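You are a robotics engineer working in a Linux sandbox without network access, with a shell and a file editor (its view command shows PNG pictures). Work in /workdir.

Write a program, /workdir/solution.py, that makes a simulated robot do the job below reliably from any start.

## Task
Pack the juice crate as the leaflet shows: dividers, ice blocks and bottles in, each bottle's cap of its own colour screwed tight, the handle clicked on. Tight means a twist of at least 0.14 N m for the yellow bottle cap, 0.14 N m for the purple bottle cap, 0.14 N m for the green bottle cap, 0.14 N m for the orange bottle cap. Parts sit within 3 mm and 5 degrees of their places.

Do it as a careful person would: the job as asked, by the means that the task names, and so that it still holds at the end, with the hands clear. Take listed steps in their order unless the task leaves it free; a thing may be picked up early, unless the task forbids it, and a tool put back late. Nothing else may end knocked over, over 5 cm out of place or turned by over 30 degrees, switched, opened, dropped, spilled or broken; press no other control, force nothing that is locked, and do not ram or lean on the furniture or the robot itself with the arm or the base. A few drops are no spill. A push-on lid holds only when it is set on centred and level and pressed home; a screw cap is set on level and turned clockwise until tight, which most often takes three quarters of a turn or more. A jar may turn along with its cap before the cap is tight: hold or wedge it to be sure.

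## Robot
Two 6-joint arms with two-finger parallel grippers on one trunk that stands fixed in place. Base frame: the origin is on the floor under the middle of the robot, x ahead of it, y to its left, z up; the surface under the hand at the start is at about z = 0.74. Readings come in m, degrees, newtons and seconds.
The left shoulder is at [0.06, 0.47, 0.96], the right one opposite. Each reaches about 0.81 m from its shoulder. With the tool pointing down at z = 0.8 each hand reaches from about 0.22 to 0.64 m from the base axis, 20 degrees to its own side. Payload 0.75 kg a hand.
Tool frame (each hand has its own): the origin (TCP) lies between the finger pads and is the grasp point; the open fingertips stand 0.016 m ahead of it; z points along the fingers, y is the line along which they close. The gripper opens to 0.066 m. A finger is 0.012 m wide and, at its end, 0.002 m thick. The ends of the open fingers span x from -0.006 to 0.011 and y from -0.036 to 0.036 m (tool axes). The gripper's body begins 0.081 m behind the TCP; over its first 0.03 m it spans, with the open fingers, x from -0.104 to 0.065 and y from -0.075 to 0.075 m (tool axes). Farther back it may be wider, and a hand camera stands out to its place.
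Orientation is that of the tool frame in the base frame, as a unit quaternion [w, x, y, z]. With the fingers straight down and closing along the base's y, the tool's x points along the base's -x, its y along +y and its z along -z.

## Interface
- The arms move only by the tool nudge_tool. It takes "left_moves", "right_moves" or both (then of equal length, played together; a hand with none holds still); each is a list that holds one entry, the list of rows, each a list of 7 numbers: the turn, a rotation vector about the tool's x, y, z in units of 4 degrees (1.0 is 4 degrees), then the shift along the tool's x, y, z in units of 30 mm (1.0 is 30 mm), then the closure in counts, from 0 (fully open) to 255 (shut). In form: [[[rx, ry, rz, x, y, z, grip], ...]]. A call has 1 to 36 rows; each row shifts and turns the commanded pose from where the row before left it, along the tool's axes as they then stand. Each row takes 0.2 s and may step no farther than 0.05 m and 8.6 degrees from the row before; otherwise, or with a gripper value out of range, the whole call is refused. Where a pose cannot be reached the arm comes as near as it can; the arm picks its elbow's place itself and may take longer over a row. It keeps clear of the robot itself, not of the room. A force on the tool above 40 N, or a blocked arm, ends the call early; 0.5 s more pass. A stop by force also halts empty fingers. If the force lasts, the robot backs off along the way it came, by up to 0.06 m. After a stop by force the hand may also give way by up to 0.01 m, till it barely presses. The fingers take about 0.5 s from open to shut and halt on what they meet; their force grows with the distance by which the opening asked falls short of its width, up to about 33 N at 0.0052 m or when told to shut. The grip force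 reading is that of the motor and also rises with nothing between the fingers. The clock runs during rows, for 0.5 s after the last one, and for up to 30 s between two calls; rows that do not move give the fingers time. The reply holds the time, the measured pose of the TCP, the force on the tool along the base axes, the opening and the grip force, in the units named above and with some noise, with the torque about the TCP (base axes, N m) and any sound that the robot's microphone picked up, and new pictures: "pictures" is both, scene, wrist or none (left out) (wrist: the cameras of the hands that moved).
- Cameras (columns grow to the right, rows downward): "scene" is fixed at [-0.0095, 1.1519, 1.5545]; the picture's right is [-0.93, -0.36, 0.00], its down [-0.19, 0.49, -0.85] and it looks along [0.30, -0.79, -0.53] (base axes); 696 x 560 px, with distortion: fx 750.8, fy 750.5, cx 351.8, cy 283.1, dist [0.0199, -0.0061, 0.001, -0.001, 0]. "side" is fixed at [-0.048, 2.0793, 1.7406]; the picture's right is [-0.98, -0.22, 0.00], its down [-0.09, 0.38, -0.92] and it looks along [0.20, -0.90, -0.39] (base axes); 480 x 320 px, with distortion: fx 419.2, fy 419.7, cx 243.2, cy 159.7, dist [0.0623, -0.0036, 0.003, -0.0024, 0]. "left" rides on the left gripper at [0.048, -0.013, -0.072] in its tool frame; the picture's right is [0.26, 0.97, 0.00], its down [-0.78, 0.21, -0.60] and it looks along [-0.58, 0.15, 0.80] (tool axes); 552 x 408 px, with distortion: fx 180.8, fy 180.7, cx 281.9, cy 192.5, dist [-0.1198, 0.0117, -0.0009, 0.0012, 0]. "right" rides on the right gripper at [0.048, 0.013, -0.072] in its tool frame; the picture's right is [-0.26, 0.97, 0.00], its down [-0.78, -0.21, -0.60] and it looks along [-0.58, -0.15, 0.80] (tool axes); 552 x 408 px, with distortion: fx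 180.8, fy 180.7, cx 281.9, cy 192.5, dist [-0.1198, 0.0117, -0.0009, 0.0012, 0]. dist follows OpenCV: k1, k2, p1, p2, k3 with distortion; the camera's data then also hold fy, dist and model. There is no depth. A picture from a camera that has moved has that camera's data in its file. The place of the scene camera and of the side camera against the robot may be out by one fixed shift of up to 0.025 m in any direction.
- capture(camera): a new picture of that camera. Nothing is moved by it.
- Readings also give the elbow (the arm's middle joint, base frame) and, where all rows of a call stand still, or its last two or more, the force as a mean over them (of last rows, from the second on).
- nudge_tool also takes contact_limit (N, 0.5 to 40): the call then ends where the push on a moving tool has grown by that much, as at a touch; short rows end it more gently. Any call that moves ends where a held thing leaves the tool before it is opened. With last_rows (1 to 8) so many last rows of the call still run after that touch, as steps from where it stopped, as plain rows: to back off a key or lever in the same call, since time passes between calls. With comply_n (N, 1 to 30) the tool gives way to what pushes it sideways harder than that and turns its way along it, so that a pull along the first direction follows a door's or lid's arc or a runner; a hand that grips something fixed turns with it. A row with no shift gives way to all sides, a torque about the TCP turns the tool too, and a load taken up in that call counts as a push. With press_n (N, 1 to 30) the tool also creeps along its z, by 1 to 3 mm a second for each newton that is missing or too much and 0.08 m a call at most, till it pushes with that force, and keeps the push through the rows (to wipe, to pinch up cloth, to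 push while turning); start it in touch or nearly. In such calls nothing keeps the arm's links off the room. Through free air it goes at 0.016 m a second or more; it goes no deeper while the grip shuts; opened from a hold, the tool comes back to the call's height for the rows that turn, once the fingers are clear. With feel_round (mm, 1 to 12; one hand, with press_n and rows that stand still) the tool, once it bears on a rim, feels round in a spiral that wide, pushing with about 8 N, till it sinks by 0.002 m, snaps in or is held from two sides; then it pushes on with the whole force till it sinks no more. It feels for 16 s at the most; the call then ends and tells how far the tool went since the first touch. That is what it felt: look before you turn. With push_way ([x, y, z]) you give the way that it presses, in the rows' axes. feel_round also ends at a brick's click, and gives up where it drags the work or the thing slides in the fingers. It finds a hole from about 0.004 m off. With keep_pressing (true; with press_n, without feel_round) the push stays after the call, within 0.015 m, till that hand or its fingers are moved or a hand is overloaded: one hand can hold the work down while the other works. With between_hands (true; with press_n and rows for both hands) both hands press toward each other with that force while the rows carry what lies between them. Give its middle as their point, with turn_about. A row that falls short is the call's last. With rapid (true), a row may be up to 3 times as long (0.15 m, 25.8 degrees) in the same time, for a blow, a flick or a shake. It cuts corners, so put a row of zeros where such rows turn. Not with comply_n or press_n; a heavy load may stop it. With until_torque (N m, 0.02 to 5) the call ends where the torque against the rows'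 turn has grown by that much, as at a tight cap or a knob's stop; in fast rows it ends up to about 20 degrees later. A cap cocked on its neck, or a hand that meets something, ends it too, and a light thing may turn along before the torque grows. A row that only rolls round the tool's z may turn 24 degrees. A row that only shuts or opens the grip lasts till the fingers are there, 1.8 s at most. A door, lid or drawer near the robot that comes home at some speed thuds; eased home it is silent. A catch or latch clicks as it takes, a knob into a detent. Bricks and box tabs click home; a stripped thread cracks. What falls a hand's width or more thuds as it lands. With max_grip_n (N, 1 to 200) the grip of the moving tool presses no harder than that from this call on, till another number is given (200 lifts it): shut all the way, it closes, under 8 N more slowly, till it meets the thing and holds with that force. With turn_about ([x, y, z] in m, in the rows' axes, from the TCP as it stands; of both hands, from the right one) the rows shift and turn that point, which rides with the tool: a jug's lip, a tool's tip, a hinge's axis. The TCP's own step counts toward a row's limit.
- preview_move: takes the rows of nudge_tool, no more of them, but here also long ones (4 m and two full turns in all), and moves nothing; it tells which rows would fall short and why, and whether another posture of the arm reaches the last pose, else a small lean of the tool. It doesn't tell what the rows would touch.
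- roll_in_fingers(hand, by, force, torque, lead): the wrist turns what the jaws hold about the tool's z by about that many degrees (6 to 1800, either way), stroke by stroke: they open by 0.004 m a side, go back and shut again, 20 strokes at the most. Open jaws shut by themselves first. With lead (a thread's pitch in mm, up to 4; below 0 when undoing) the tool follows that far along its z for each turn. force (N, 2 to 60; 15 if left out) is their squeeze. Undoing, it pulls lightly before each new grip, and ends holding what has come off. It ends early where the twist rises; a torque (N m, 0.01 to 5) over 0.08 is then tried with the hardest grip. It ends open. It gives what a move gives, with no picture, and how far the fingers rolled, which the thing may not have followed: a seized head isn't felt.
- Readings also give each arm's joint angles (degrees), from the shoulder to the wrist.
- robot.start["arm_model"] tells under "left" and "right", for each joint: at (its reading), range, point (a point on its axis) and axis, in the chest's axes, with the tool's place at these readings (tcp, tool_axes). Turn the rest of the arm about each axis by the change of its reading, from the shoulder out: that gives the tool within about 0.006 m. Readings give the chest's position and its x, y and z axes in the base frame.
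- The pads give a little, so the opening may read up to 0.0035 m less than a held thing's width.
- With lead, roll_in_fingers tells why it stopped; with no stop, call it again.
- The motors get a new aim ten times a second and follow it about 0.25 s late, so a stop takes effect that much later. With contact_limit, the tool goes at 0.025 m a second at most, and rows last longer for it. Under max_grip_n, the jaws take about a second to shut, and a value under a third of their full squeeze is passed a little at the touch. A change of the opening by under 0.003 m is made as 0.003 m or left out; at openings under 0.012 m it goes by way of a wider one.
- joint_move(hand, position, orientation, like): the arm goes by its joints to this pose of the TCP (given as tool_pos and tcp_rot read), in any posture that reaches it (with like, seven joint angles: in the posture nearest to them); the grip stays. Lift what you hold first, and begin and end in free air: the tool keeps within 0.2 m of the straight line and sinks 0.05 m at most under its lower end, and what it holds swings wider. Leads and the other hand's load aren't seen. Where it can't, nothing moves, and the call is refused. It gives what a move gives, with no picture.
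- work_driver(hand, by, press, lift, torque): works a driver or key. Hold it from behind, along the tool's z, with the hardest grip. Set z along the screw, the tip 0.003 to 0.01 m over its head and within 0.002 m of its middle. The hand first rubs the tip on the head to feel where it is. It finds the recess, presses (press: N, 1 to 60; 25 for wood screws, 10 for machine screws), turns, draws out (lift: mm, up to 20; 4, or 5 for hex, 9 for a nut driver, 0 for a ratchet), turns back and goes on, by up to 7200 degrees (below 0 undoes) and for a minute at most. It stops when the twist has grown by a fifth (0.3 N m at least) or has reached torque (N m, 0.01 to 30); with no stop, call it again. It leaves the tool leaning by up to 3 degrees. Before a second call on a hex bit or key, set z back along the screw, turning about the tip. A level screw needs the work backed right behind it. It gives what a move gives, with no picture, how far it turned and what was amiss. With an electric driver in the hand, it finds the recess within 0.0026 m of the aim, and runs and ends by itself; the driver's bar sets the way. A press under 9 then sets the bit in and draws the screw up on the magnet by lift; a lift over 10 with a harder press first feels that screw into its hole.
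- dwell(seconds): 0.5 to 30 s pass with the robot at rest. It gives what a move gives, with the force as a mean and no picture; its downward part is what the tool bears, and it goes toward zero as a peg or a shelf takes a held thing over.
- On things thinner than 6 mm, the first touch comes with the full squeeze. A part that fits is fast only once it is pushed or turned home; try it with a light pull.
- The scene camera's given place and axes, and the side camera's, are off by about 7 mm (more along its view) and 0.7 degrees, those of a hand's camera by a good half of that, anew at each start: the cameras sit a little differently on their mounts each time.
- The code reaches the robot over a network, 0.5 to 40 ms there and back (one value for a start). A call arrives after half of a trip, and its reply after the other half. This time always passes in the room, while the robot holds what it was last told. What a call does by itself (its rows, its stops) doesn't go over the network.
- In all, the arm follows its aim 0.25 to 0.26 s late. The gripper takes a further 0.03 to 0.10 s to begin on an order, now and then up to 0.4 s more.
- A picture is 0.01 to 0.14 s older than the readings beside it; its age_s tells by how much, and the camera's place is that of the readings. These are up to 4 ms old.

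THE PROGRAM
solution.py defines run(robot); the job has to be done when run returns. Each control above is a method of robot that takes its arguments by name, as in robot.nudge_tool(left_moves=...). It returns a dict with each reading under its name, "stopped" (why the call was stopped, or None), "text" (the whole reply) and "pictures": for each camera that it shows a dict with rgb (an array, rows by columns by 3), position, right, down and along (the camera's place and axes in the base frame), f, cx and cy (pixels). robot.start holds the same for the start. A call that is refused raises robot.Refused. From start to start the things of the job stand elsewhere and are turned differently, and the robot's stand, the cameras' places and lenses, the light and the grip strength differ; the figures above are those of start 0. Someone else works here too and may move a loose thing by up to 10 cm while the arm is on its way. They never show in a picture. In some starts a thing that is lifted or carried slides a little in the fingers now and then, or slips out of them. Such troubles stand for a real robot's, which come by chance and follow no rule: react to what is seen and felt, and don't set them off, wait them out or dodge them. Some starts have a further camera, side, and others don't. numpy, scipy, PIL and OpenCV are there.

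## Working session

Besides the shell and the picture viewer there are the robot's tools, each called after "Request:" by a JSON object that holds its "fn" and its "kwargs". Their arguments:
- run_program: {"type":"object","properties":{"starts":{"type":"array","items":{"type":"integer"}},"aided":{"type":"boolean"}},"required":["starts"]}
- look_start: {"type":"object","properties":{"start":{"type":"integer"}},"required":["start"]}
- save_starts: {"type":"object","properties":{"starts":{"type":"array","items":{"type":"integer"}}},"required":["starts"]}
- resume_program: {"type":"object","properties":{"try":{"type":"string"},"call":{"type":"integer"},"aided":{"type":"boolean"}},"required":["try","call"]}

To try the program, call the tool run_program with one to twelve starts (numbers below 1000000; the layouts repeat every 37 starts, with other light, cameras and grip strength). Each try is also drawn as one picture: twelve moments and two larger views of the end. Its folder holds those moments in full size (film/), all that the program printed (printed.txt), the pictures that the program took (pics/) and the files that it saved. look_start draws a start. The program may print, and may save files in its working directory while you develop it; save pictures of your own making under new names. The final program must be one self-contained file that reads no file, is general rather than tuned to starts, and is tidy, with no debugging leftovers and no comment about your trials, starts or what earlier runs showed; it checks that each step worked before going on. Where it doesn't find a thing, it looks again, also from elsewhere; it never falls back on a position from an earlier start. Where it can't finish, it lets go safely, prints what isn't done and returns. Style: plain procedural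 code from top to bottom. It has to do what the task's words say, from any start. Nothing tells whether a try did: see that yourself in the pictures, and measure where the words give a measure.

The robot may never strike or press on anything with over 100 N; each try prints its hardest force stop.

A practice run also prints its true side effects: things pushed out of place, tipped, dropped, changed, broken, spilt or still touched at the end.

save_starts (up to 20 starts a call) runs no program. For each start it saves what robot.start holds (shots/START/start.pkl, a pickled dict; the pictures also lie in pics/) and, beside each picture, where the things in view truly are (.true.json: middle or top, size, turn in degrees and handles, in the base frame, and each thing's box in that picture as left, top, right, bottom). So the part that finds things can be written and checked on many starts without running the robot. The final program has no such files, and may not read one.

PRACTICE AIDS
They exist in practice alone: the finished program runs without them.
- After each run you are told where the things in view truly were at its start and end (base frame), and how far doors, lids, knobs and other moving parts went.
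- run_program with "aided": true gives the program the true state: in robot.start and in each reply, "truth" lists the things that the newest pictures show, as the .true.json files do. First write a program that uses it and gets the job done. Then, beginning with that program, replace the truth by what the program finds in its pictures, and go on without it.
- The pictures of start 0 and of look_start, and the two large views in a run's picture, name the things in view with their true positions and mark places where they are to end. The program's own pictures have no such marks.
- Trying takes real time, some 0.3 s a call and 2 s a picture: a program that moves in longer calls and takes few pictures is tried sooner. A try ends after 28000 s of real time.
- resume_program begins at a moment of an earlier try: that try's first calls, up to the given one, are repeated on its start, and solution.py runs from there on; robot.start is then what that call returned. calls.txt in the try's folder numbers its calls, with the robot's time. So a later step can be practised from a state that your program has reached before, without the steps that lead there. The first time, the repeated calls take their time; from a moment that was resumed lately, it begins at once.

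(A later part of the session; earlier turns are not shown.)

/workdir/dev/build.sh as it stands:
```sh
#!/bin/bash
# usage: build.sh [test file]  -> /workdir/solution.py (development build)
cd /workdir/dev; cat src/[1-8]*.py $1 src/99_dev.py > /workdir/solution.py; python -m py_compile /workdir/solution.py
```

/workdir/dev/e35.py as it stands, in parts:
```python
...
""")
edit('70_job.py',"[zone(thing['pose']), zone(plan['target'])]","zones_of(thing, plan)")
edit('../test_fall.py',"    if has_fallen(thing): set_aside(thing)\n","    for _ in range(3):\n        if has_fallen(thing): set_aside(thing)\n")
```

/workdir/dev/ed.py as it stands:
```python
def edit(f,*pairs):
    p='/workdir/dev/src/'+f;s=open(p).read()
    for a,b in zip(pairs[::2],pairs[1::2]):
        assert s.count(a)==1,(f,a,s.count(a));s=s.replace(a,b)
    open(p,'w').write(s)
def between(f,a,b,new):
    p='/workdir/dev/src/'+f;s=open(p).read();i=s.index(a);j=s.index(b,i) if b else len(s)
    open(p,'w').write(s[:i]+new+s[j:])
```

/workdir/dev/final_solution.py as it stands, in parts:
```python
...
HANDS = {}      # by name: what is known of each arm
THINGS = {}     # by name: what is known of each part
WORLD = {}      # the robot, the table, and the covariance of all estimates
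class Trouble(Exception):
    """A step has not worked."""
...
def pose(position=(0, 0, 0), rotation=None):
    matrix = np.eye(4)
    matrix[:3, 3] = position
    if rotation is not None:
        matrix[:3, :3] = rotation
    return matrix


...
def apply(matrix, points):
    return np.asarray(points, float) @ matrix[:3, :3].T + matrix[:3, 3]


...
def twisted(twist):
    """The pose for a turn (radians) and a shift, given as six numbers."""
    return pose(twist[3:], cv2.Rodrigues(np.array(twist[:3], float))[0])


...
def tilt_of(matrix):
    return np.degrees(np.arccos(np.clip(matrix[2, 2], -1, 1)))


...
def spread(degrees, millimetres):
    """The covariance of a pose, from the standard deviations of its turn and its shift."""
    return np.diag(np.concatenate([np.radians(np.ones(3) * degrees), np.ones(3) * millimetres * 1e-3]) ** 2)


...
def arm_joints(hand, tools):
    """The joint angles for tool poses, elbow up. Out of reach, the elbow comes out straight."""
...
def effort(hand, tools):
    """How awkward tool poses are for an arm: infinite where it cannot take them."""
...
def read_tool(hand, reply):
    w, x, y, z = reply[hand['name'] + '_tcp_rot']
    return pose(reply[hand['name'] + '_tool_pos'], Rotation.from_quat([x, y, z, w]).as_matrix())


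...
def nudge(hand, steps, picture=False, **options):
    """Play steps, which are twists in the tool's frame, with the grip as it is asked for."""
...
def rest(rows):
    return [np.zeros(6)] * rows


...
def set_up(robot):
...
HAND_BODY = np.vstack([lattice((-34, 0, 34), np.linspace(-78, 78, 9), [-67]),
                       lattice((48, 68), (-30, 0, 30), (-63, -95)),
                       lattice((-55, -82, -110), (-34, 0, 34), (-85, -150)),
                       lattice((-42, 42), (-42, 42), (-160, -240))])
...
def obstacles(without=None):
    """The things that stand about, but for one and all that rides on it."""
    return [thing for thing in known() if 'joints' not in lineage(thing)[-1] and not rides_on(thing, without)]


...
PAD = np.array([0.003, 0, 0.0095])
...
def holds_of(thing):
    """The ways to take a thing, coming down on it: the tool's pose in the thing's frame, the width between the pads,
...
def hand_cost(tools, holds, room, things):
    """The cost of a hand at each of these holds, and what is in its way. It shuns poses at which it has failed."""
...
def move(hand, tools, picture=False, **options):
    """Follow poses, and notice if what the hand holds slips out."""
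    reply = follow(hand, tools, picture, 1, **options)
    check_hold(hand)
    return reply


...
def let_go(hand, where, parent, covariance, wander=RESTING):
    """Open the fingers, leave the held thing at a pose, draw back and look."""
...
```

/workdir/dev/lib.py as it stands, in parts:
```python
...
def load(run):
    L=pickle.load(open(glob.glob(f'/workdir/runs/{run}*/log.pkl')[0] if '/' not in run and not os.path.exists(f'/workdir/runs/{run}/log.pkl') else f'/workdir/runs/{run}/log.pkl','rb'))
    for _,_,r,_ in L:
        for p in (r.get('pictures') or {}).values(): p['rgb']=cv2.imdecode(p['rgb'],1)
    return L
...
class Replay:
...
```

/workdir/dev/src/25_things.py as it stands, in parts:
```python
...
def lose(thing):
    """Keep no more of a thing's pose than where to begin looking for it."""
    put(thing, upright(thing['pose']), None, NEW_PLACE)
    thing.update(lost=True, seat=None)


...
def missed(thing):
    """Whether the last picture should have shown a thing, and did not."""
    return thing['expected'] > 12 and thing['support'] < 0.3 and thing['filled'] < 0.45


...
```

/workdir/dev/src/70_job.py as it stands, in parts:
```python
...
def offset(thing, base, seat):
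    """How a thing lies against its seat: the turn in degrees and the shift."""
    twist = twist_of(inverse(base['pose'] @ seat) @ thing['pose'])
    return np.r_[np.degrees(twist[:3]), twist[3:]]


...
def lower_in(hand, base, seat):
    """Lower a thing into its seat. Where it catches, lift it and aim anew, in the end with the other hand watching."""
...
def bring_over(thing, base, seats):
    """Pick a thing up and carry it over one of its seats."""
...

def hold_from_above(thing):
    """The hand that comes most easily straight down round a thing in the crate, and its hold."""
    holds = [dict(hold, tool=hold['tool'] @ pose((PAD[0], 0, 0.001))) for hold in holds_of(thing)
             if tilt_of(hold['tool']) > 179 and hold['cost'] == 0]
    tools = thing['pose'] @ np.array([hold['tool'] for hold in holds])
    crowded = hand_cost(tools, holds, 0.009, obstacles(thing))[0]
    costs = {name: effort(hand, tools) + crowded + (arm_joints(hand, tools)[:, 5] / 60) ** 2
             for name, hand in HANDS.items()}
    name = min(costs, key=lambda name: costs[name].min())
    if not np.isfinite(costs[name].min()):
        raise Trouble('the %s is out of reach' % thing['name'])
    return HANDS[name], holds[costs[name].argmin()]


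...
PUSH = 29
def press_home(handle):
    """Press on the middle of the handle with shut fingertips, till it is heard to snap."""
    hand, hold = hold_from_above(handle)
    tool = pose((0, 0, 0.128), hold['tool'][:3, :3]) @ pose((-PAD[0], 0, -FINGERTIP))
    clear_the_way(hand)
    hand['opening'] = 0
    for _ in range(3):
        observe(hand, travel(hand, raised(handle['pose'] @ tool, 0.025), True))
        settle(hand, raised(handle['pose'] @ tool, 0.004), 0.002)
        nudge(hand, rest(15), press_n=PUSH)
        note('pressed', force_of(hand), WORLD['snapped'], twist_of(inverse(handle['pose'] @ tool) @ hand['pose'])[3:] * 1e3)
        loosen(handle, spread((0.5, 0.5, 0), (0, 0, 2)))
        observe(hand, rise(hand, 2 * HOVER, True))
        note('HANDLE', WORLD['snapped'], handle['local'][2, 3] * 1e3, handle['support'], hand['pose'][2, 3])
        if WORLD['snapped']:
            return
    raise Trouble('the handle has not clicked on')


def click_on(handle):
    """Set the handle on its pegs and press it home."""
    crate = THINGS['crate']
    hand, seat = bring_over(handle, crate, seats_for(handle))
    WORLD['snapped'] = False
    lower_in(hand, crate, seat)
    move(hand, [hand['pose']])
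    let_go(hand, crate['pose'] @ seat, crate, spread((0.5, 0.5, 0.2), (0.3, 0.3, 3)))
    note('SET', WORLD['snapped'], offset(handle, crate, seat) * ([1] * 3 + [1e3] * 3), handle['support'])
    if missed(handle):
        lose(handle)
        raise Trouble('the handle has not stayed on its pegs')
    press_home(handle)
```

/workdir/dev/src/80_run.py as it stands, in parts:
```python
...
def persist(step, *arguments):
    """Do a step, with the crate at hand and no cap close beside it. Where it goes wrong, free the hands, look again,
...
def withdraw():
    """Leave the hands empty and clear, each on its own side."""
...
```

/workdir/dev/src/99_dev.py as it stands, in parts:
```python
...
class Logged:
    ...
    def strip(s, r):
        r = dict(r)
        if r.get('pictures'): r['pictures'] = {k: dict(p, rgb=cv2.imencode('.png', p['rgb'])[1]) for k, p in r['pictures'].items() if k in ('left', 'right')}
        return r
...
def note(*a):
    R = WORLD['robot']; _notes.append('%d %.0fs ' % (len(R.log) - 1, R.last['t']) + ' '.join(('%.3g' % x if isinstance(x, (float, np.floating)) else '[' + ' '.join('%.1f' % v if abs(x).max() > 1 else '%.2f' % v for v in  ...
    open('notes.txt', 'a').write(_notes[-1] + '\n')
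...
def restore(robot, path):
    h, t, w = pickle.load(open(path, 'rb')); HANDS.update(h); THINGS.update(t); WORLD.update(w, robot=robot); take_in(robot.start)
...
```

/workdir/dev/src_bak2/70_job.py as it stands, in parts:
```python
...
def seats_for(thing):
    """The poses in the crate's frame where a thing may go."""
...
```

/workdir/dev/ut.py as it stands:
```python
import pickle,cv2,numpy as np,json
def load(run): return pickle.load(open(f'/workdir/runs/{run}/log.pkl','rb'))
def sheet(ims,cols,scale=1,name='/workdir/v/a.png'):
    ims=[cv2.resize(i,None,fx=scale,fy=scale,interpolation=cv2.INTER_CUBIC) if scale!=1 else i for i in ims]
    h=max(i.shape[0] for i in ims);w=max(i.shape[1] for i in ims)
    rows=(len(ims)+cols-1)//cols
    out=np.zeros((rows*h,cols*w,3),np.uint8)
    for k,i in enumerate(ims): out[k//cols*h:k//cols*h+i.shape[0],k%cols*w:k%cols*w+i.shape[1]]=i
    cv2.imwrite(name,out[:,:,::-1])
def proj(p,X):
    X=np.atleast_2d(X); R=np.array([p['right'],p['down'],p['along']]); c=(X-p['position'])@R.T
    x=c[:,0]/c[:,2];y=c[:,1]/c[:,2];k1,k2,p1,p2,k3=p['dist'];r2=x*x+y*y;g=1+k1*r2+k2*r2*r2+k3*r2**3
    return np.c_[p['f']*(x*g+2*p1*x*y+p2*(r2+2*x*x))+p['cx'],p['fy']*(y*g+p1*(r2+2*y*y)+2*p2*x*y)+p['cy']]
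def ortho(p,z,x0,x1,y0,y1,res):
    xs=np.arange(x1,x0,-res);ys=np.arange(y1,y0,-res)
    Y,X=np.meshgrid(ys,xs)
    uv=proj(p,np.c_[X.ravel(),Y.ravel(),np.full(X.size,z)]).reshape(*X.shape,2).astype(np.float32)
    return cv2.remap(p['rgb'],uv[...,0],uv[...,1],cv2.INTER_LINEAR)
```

```bash
cd /workdir/dev; cat > t55.py <<'E'
from lib import *
L=load('043_start201');last=None
for i in range(160,232):
    for x in L[i][2].get('truth') or []:
        if x['name']=='carrot juice bottle' and (x['centre'],x['yaw'])!=last: last=(x['centre'],x['yaw']);print(i,last,x.get('tilt'))
n,kw,r,st=L[202];rows=np.array(kw['right_moves'][0]);print(len(rows))
set_up(Replay(L));hand=HANDS['right'];T=read_tool(hand,L[201][2])
for k,row in enumerate(rows):
    T=T@twisted(np.r_[np.radians(row[:3]*4),row[3:6]*0.03]);print(k+1,T[:3,3],arm_joints(hand,T).round(),(apply(T,HAND_BODY)[:,2].min()).round(3))
E
python t55.py; sed -n 145,152p /workdir/runs/043_start201/notes.txt | cut -c1-200
```

```text
160 ([0.484, -0.336, 0.8], -41.0) 0
231 ([0.485, -0.335, 0.801], -42.0) 0
23
1 [ 0.68 -0.06  0.89] [34. 60. 39. -1. 31.  1.] 0.877
2 [ 0.66 -0.07  0.88] [33. 53. 52.  6. 25. -8.] 0.872
3 [ 0.65 -0.09  0.88] [ 32.  49.  61.  15.  21. -19.] 0.872
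4 [ 0.63 -0.1   0.88] [ 31.  45.  68.  26.  19. -33.] 0.872
5 [ 0.61 -0.11  0.88] [ 30.  41.  75.  37.  19. -47.] 0.872
6 [ 0.6  -0.12  0.88] [ 29.  38.  81.  48.  20. -60.] 0.872
7 [ 0.58 -0.13  0.88] [ 27.  36.  86.  56.  21. -71.] 0.872
8 [ 0.57 -0.14  0.88] [ 26.  33.  90.  62.  23. -80.] 0.872
9 [ 0.55 -0.16  0.88] [ 25.  31.  95.  67.  26. -88.] 0.872
10 [ 0.53 -0.17  0.88] [ 24.  28.  99.  69.  28. -94.] 0.872
11 [ 0.52 -0.18  0.88] [ 22.  26. 102.  71.  31. -99.] 0.873
12 [ 0.5  -0.19  0.89] [  21.   23.  105.   69.   35. -100.] 0.886
13 [ 0.48 -0.2   0.9 ] [  19.   21.  108.   69.   38. -104.] 0.887
14 [ 0.47 -0.21  0.9 ] [  18.   19.  111.   68.   41. -106.] 0.892
15 [ 0.45 -0.22  0.91] [  16.   15.  113.   65.   45. -107.] 0.905
16 [ 0.44 -0.23  0.92] [  15.   13.  115.   63.   49. -108.] 0.915
17 [ 0.42 -0.24  0.92] [  13.   11.  117.   62.   52. -111.] 0.915
18 [ 0.41 -0.25  0.92] [  11.    9.  120.   61.   55. -114.] 0.915
19 [ 0.39 -0.27  0.92] [  10.    8.  122.   59.   58. -116.] 0.916
20 [ 0.37 -0.28  0.91] [   8.    8.  124.   58.   60. -121.] 0.906
21 [ 0.37 -0.28  0.89] [   8.   11.  125.   60.   58. -124.] 0.881
22 [ 0.37 -0.28  0.87] [   8.   14.  126.   62.   56. -127.] 0.865
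23 [ 0.37 -0.28  0.87] [   8.   14.  126.   62.   56. -127.] 0.865
224 511s STEP put the orange bottle in
224 511s plan orange bottle ('right', np.float64(1.2), 20, [])
225 516s gone [('orange bottle', '0.49 0.76 33')]
225 516s found orange bottle [484.3 -338.8 740.0] None 1.01 0 was [482.8 -339.1]
225 516s reach orange bottle right support 0.933 35.5 off 1.12 52.2
225 516s TROUBLE the orange bottle is not where it was
225 516s plan orange bottle ('right', np.float64(1.2), 20, [])
226 519s reach orange bottle right support 0.846 37.4 off 0.675 1.57
```

```bash
cd /workdir/dev; cat test_wall.py; python - <<'E'
from ed import *
edit('70_job.py', '''def hold_from_above(thing):
    """The hand that comes most easily straight down round a thing in the crate, and its hold."""
    holds = [dict(hold, tool=hold['tool'] @ pose((PAD[0], 0, 0.001))) for hold in holds_of(thing)
             if tilt_of(hold['tool']) > 179 and hold['cost'] == 0]
    tools = thing['pose'] @ np.array([hold['tool'] for hold in holds])
    crowded = hand_cost(tools, holds, 0.009, obstacles(thing))[0]
    costs = {name: effort(hand, tools) + crowded + (arm_joints(hand, tools)[:, 5] / 60) ** 2
''', '''def hold_from_above(thing, lean=0):
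    """The hand that comes most easily straight down on the middle of a thing in the crate, and its hold. Where its
    reach needs that, it may lean by so much."""
    holds = [dict(hold, tool=hold['tool'] @ pose((PAD[0], 0, 0.001))) for hold in holds_of(thing)
             if tilt_of(hold['tool']) > 179 - lean and hold['cost'] < 1]
    tools = thing['pose'] @ np.array([hold['tool'] for hold in holds])
    common = hand_cost(tools, holds, 0.009, obstacles(thing))[0] + [25 * hold['cost'] for hold in holds]
    costs = {name: effort(hand, tools) + common + (arm_joints(hand, tools)[:, 5] / 60) ** 2
''', "hand, hold = hold_from_above(handle)", "hand, hold = hold_from_above(handle, 20)",
"nudge(hand, rest(15), press_n=PUSH)", "nudge(hand, rest(15), press_n=PUSH, push_way=(-hand['pose'][2, :3]).tolist())")
between('70_job.py', 'def click_on(handle):', None, '''def set_handle_on(handle):
    crate = THINGS['crate']
    hand, seat = bring_over(handle, crate, seats_for(handle))
    lower_in(hand, crate, seat)
    move(hand, [hand['pose']])
    let_go(hand, crate['pose'] @ seat, crate, spread((0.5, 0.5, 0.2), (0.3, 0.3, 3)))
    note('SET', WORLD['snapped'], offset(handle, crate, seat) * ([1] * 3 + [1e3] * 3), handle['support'])
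    if missed(handle):
        lose(handle)
        raise Trouble('the handle has not stayed on its pegs')


def click_on(handle):
    """Set the handle on its pegs, unless it has snapped on there already, and press it home."""
    WORLD['snapped'] &= handle['parent'] is THINGS['crate']
    if not WORLD['snapped']:
        set_handle_on(handle)
    press_home(handle)
''')
E
grep -n "snapped" src/*.py | cut -c1-150; python - <<'E'
import pickle,glob,collections
c=collections.Counter()
for d in glob.glob('/workdir/runs/043_*'):
    for i,(n,kw,r,_) in enumerate(pickle.load(open(d+'/log.pkl','rb'))):
        if r.get('heard'): c[(n,'press_n' in kw,r['heard'])]+=1
for k,v in c.items(): print(v,k)
E
```

```text
def run(robot):
    restore(robot, '/workdir/runs/039_start141/state_392.pkl')
    lose(THINGS['orange cap'])
    persist(close_bottle, 'orange')
    withdraw()
src/30_arms.py:107:    WORLD['snapped'] |= 'snap' in reply.get('heard', '')
src/40_survey.py:18:                 snapped=False, effort_allowed=0, failures=[])
src/70_job.py:353:        note('pressed', force_of(hand), WORLD['snapped'], twist_of(inverse(handle['pose'] @ tool) @ hand['pose'])[3:] * 1e3)
src/70_job.py:356:        note('HANDLE', WORLD['snapped'], handle['local'][2, 3] * 1e3, handle['support'], hand['pose'][2, 3])
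src/70_job.py:357:        if WORLD['snapped']:
src/70_job.py:368:    note('SET', WORLD['snapped'], offset(handle, crate, seat) * ([1] * 3 + [1e3] * 3), handle['support'])
src/70_job.py:375:    """Set the handle on its pegs, unless it has snapped on there already, and press it home."""
src/70_job.py:376:    WORLD['snapped'] &= handle['parent'] is THINGS['crate']
src/70_job.py:377:    if not WORLD['snapped']:
5 ('nudge_tool', True, 'snap')
```

```bash
cd /workdir/dev; cat > test_press.py <<'E'

def run(robot):
    restore(robot, '/workdir/runs/043_start201/state_557.pkl')
    persist(click_on, THINGS['handle'])
    withdraw()
E
./build.sh test_press.py; sed -n '557,559p' /workdir/runs/043_start201/calls.txt | cut -c1-150
```

```text
557 1578.0 s nudge_tool
558 1582.6 s nudge_tool
559 1584.0 s nudge_tool
```

Request:
{"fn": "resume_program", "kwargs": {"try": "043_start201", "call": 557, "aided": true}}

```text
start 201: the program ran to its end; ended at 1641 s after 29 calls; force stops 0; side effects: none; picture: runs/044_start201/film.png
truly, at the start (base frame, m): juice crate middle [0.564, -0.091, 0.78], turned -89.0 degrees; short divider middle [0.456, 0.183, 0.775], turned -57.0 degrees; short divider middle [0.491, 0.206, 0.775], turned -57.0 degrees; long divider middle [0.526, 0.229, 0.775], turned -57.0 degrees; ice block middle [0.428, -0.065, 0.792], turned 48.0 degrees; ice block middle [0.344, 0.045, 0.792], turned -14.0 degrees; lemon juice bottle middle [0.469, -0.478, 0.8], turned 96.0 degrees; beetroot juice bottle middle [0.681, -0.062, 0.8], turned 123.0 degrees; apple juice bottle middle [0.673, -0.296, 0.8], turned -63.0 degrees; carrot juice bottle middle [0.484, -0.336, 0.8], turned -41.0 degrees; yellow bottle cap middle [0.379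, -0.442, 0.748], turned 72.0 degrees; purple bottle cap middle [0.597, -0.289, 0.748], turned 152.0 degrees; green bottle cap middle [0.46, 0.079, 0.748], turned 175.0 degrees; orange bottle cap middle [0.362, -0.167, 0.748], turned -111.0 degrees; carrying handle middle [0.484, 0.371, 0.804], turned 19.0 degrees; divider rack middle [0.491, 0.206, 0.751], turned -57.0 degrees
truly, at the end (base frame, m): juice crate middle [0.4, 0.007, 0.78], turned -107.0 degrees; short divider middle [0.408, 0.034, 0.777], turned -17.0 degrees; short divider middle [0.392, -0.02, 0.777], turned -16.0 degrees; long divider middle [0.401, 0.007, 0.777], turned -107.0 degrees; ice block middle [0.427, 0.001, 0.8], turned -17.0 degrees; ice block middle [0.373, 0.016, 0.8], turned 73.0 degrees; lemon juice bottle middle [0.412, -0.055, 0.808], turned 162.0 degrees; beetroot juice bottle middle [0.444, 0.054, 0.808], turned -108.0 degrees; apple juice bottle middle [0.356, -0.038, 0.808], turned -16.0 degrees; carrot juice bottle middle [0.389, 0.069, 0.808], turned -18.0 degrees; yellow bottle cap middle [0.412, -0.055, 0.863], turned -2.0 degrees; purple bottle cap middle [0.444, 0.054, 0.863], turned -106.0 degrees; green bottle cap middle [0.356, -0.038, 0.863], turned 74.0 degrees; orange bottle cap middle [0.389, 0.069, 0.863], turned -35.0 degrees; carrying handle middle [0.4, 0.007, 0.87], turned -107.0 degrees; divider rack middle [0.491, 0.206, 0.751], turned -57.0 degrees
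calls 31 wall 49
```

```bash
cd /workdir/runs/044_start201; tail -5 notes.txt | cut -c1-200; python - <<'E'
import pickle
L=pickle.load(open('log.pkl','rb'))
for n,kw,r,_ in L:
    if 'press_n' in kw: print({k:v for k,v in kw.items() if 'moves' not in k},r['text'].split('chest axes')[-1][:500])
E
cd /workdir/dev; python - <<'E'
import pickle,glob,numpy as np
# table edges, crate places and failures seen in the logged runs
rows=[]
for d in sorted(glob.glob('/workdir/runs/0[34]*_*/notes.txt')):
    for n in open(d):
        if 'crate effort' in n: rows.append((float(n.split()[5]),float(n.split()[4]),d.split('/')[3],n.strip().split('effort')[1]))
rows.sort(reverse=True)
for r in rows[:14]: print(r[2:])
print(len(rows))
E
```

```text
15 1608s line up 0.586 [-0.2 0.2 0.1 0.3 0.2 22.1] 0.963 0.92
17 1612s lowered [0.6 0.1 0.0 1.0 1.7 0.7] [-2.1 1.8 -0.6] True 0.936
20 1616s SET False [-0.1 -0.2 0.0 0.0 0.1 1.0] 0.93
25 1632s pressed [-5.2 -7.6 30.4] True [-2.9 -2.8 -2.7]
26 1634s HANDLE True 67.9 0.954 1.01
{'press_n': 29, 'push_way': [0.17434121691241455, -0.0012864541304341347, 0.9846844596728785]} : [[1.0, 0.0, 0.0006], [0.0, 1.0, 0.0003], [-0.0006, -0.0003, 1.0]]
heard: snap
stops so far: 1
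('043_start201', ' 5.18 0.302 [404.2 4.9] 78.6')
('043_start201', ' 2.89 0.302 [382.6 8.8] 90.6')
('035_start90', ' 2.83 0.302 [382.1 9.1] 90.3')
('043_start209', ' 3.08 0.298 [387.1 8.6] -99.9')
('043_start209', ' 2.7 0.298 [382.8 12.1] -95.2')
('031_start28', ' 0.188 0.258 [350.0 11.4] -92.7')
('039_start139', ' 0.139 0.258 [348.8 10.7] -93.4')
('039_start114', ' 0.525 0.256 [335.5 11.3] -85.9')
('039_start144', ' 0.382 0.256 [350.6 8.5] -89.4')
('043_start205', ' 0.226 0.256 [351.6 8.6] -101')
('043_start206', ' 0.118 0.256 [349.1 13.4] 81.6')
('035_start92', ' 0.111 0.256 [350.4 9.8] 80.3')
('035_start88', ' 1.36 0.254 [351.9 -2.8] -86.2')
('039_start131', ' 0.55 0.254 [353.7 11.3] -106')
32
```

```bash
cd /workdir/dev; rm -rf src_bak9; cp -r src src_bak9; python final.py; cp final_solution.py ../solution.py; md5sum ../solution.py; wc ../solution.py; python -m pyflakes ../solution.py 2>&1 | head; grep -n "note\|checkpoint\|traceback\|truth\|pickle\|open(" ../solution.py | head; awk 'length>120' ../solution.py | wc -l
```

```text
unused top ['run'] lines 2384
undefined set()
6b1616197556efe2ce3d1366bcee4f5d  ../solution.py
  2384  14069 114774 ../solution.py
python3.13: No module named pyflakes
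580:    picture. Gives the new covariance, and notes for each thing how much of its outline was found."""
0
```

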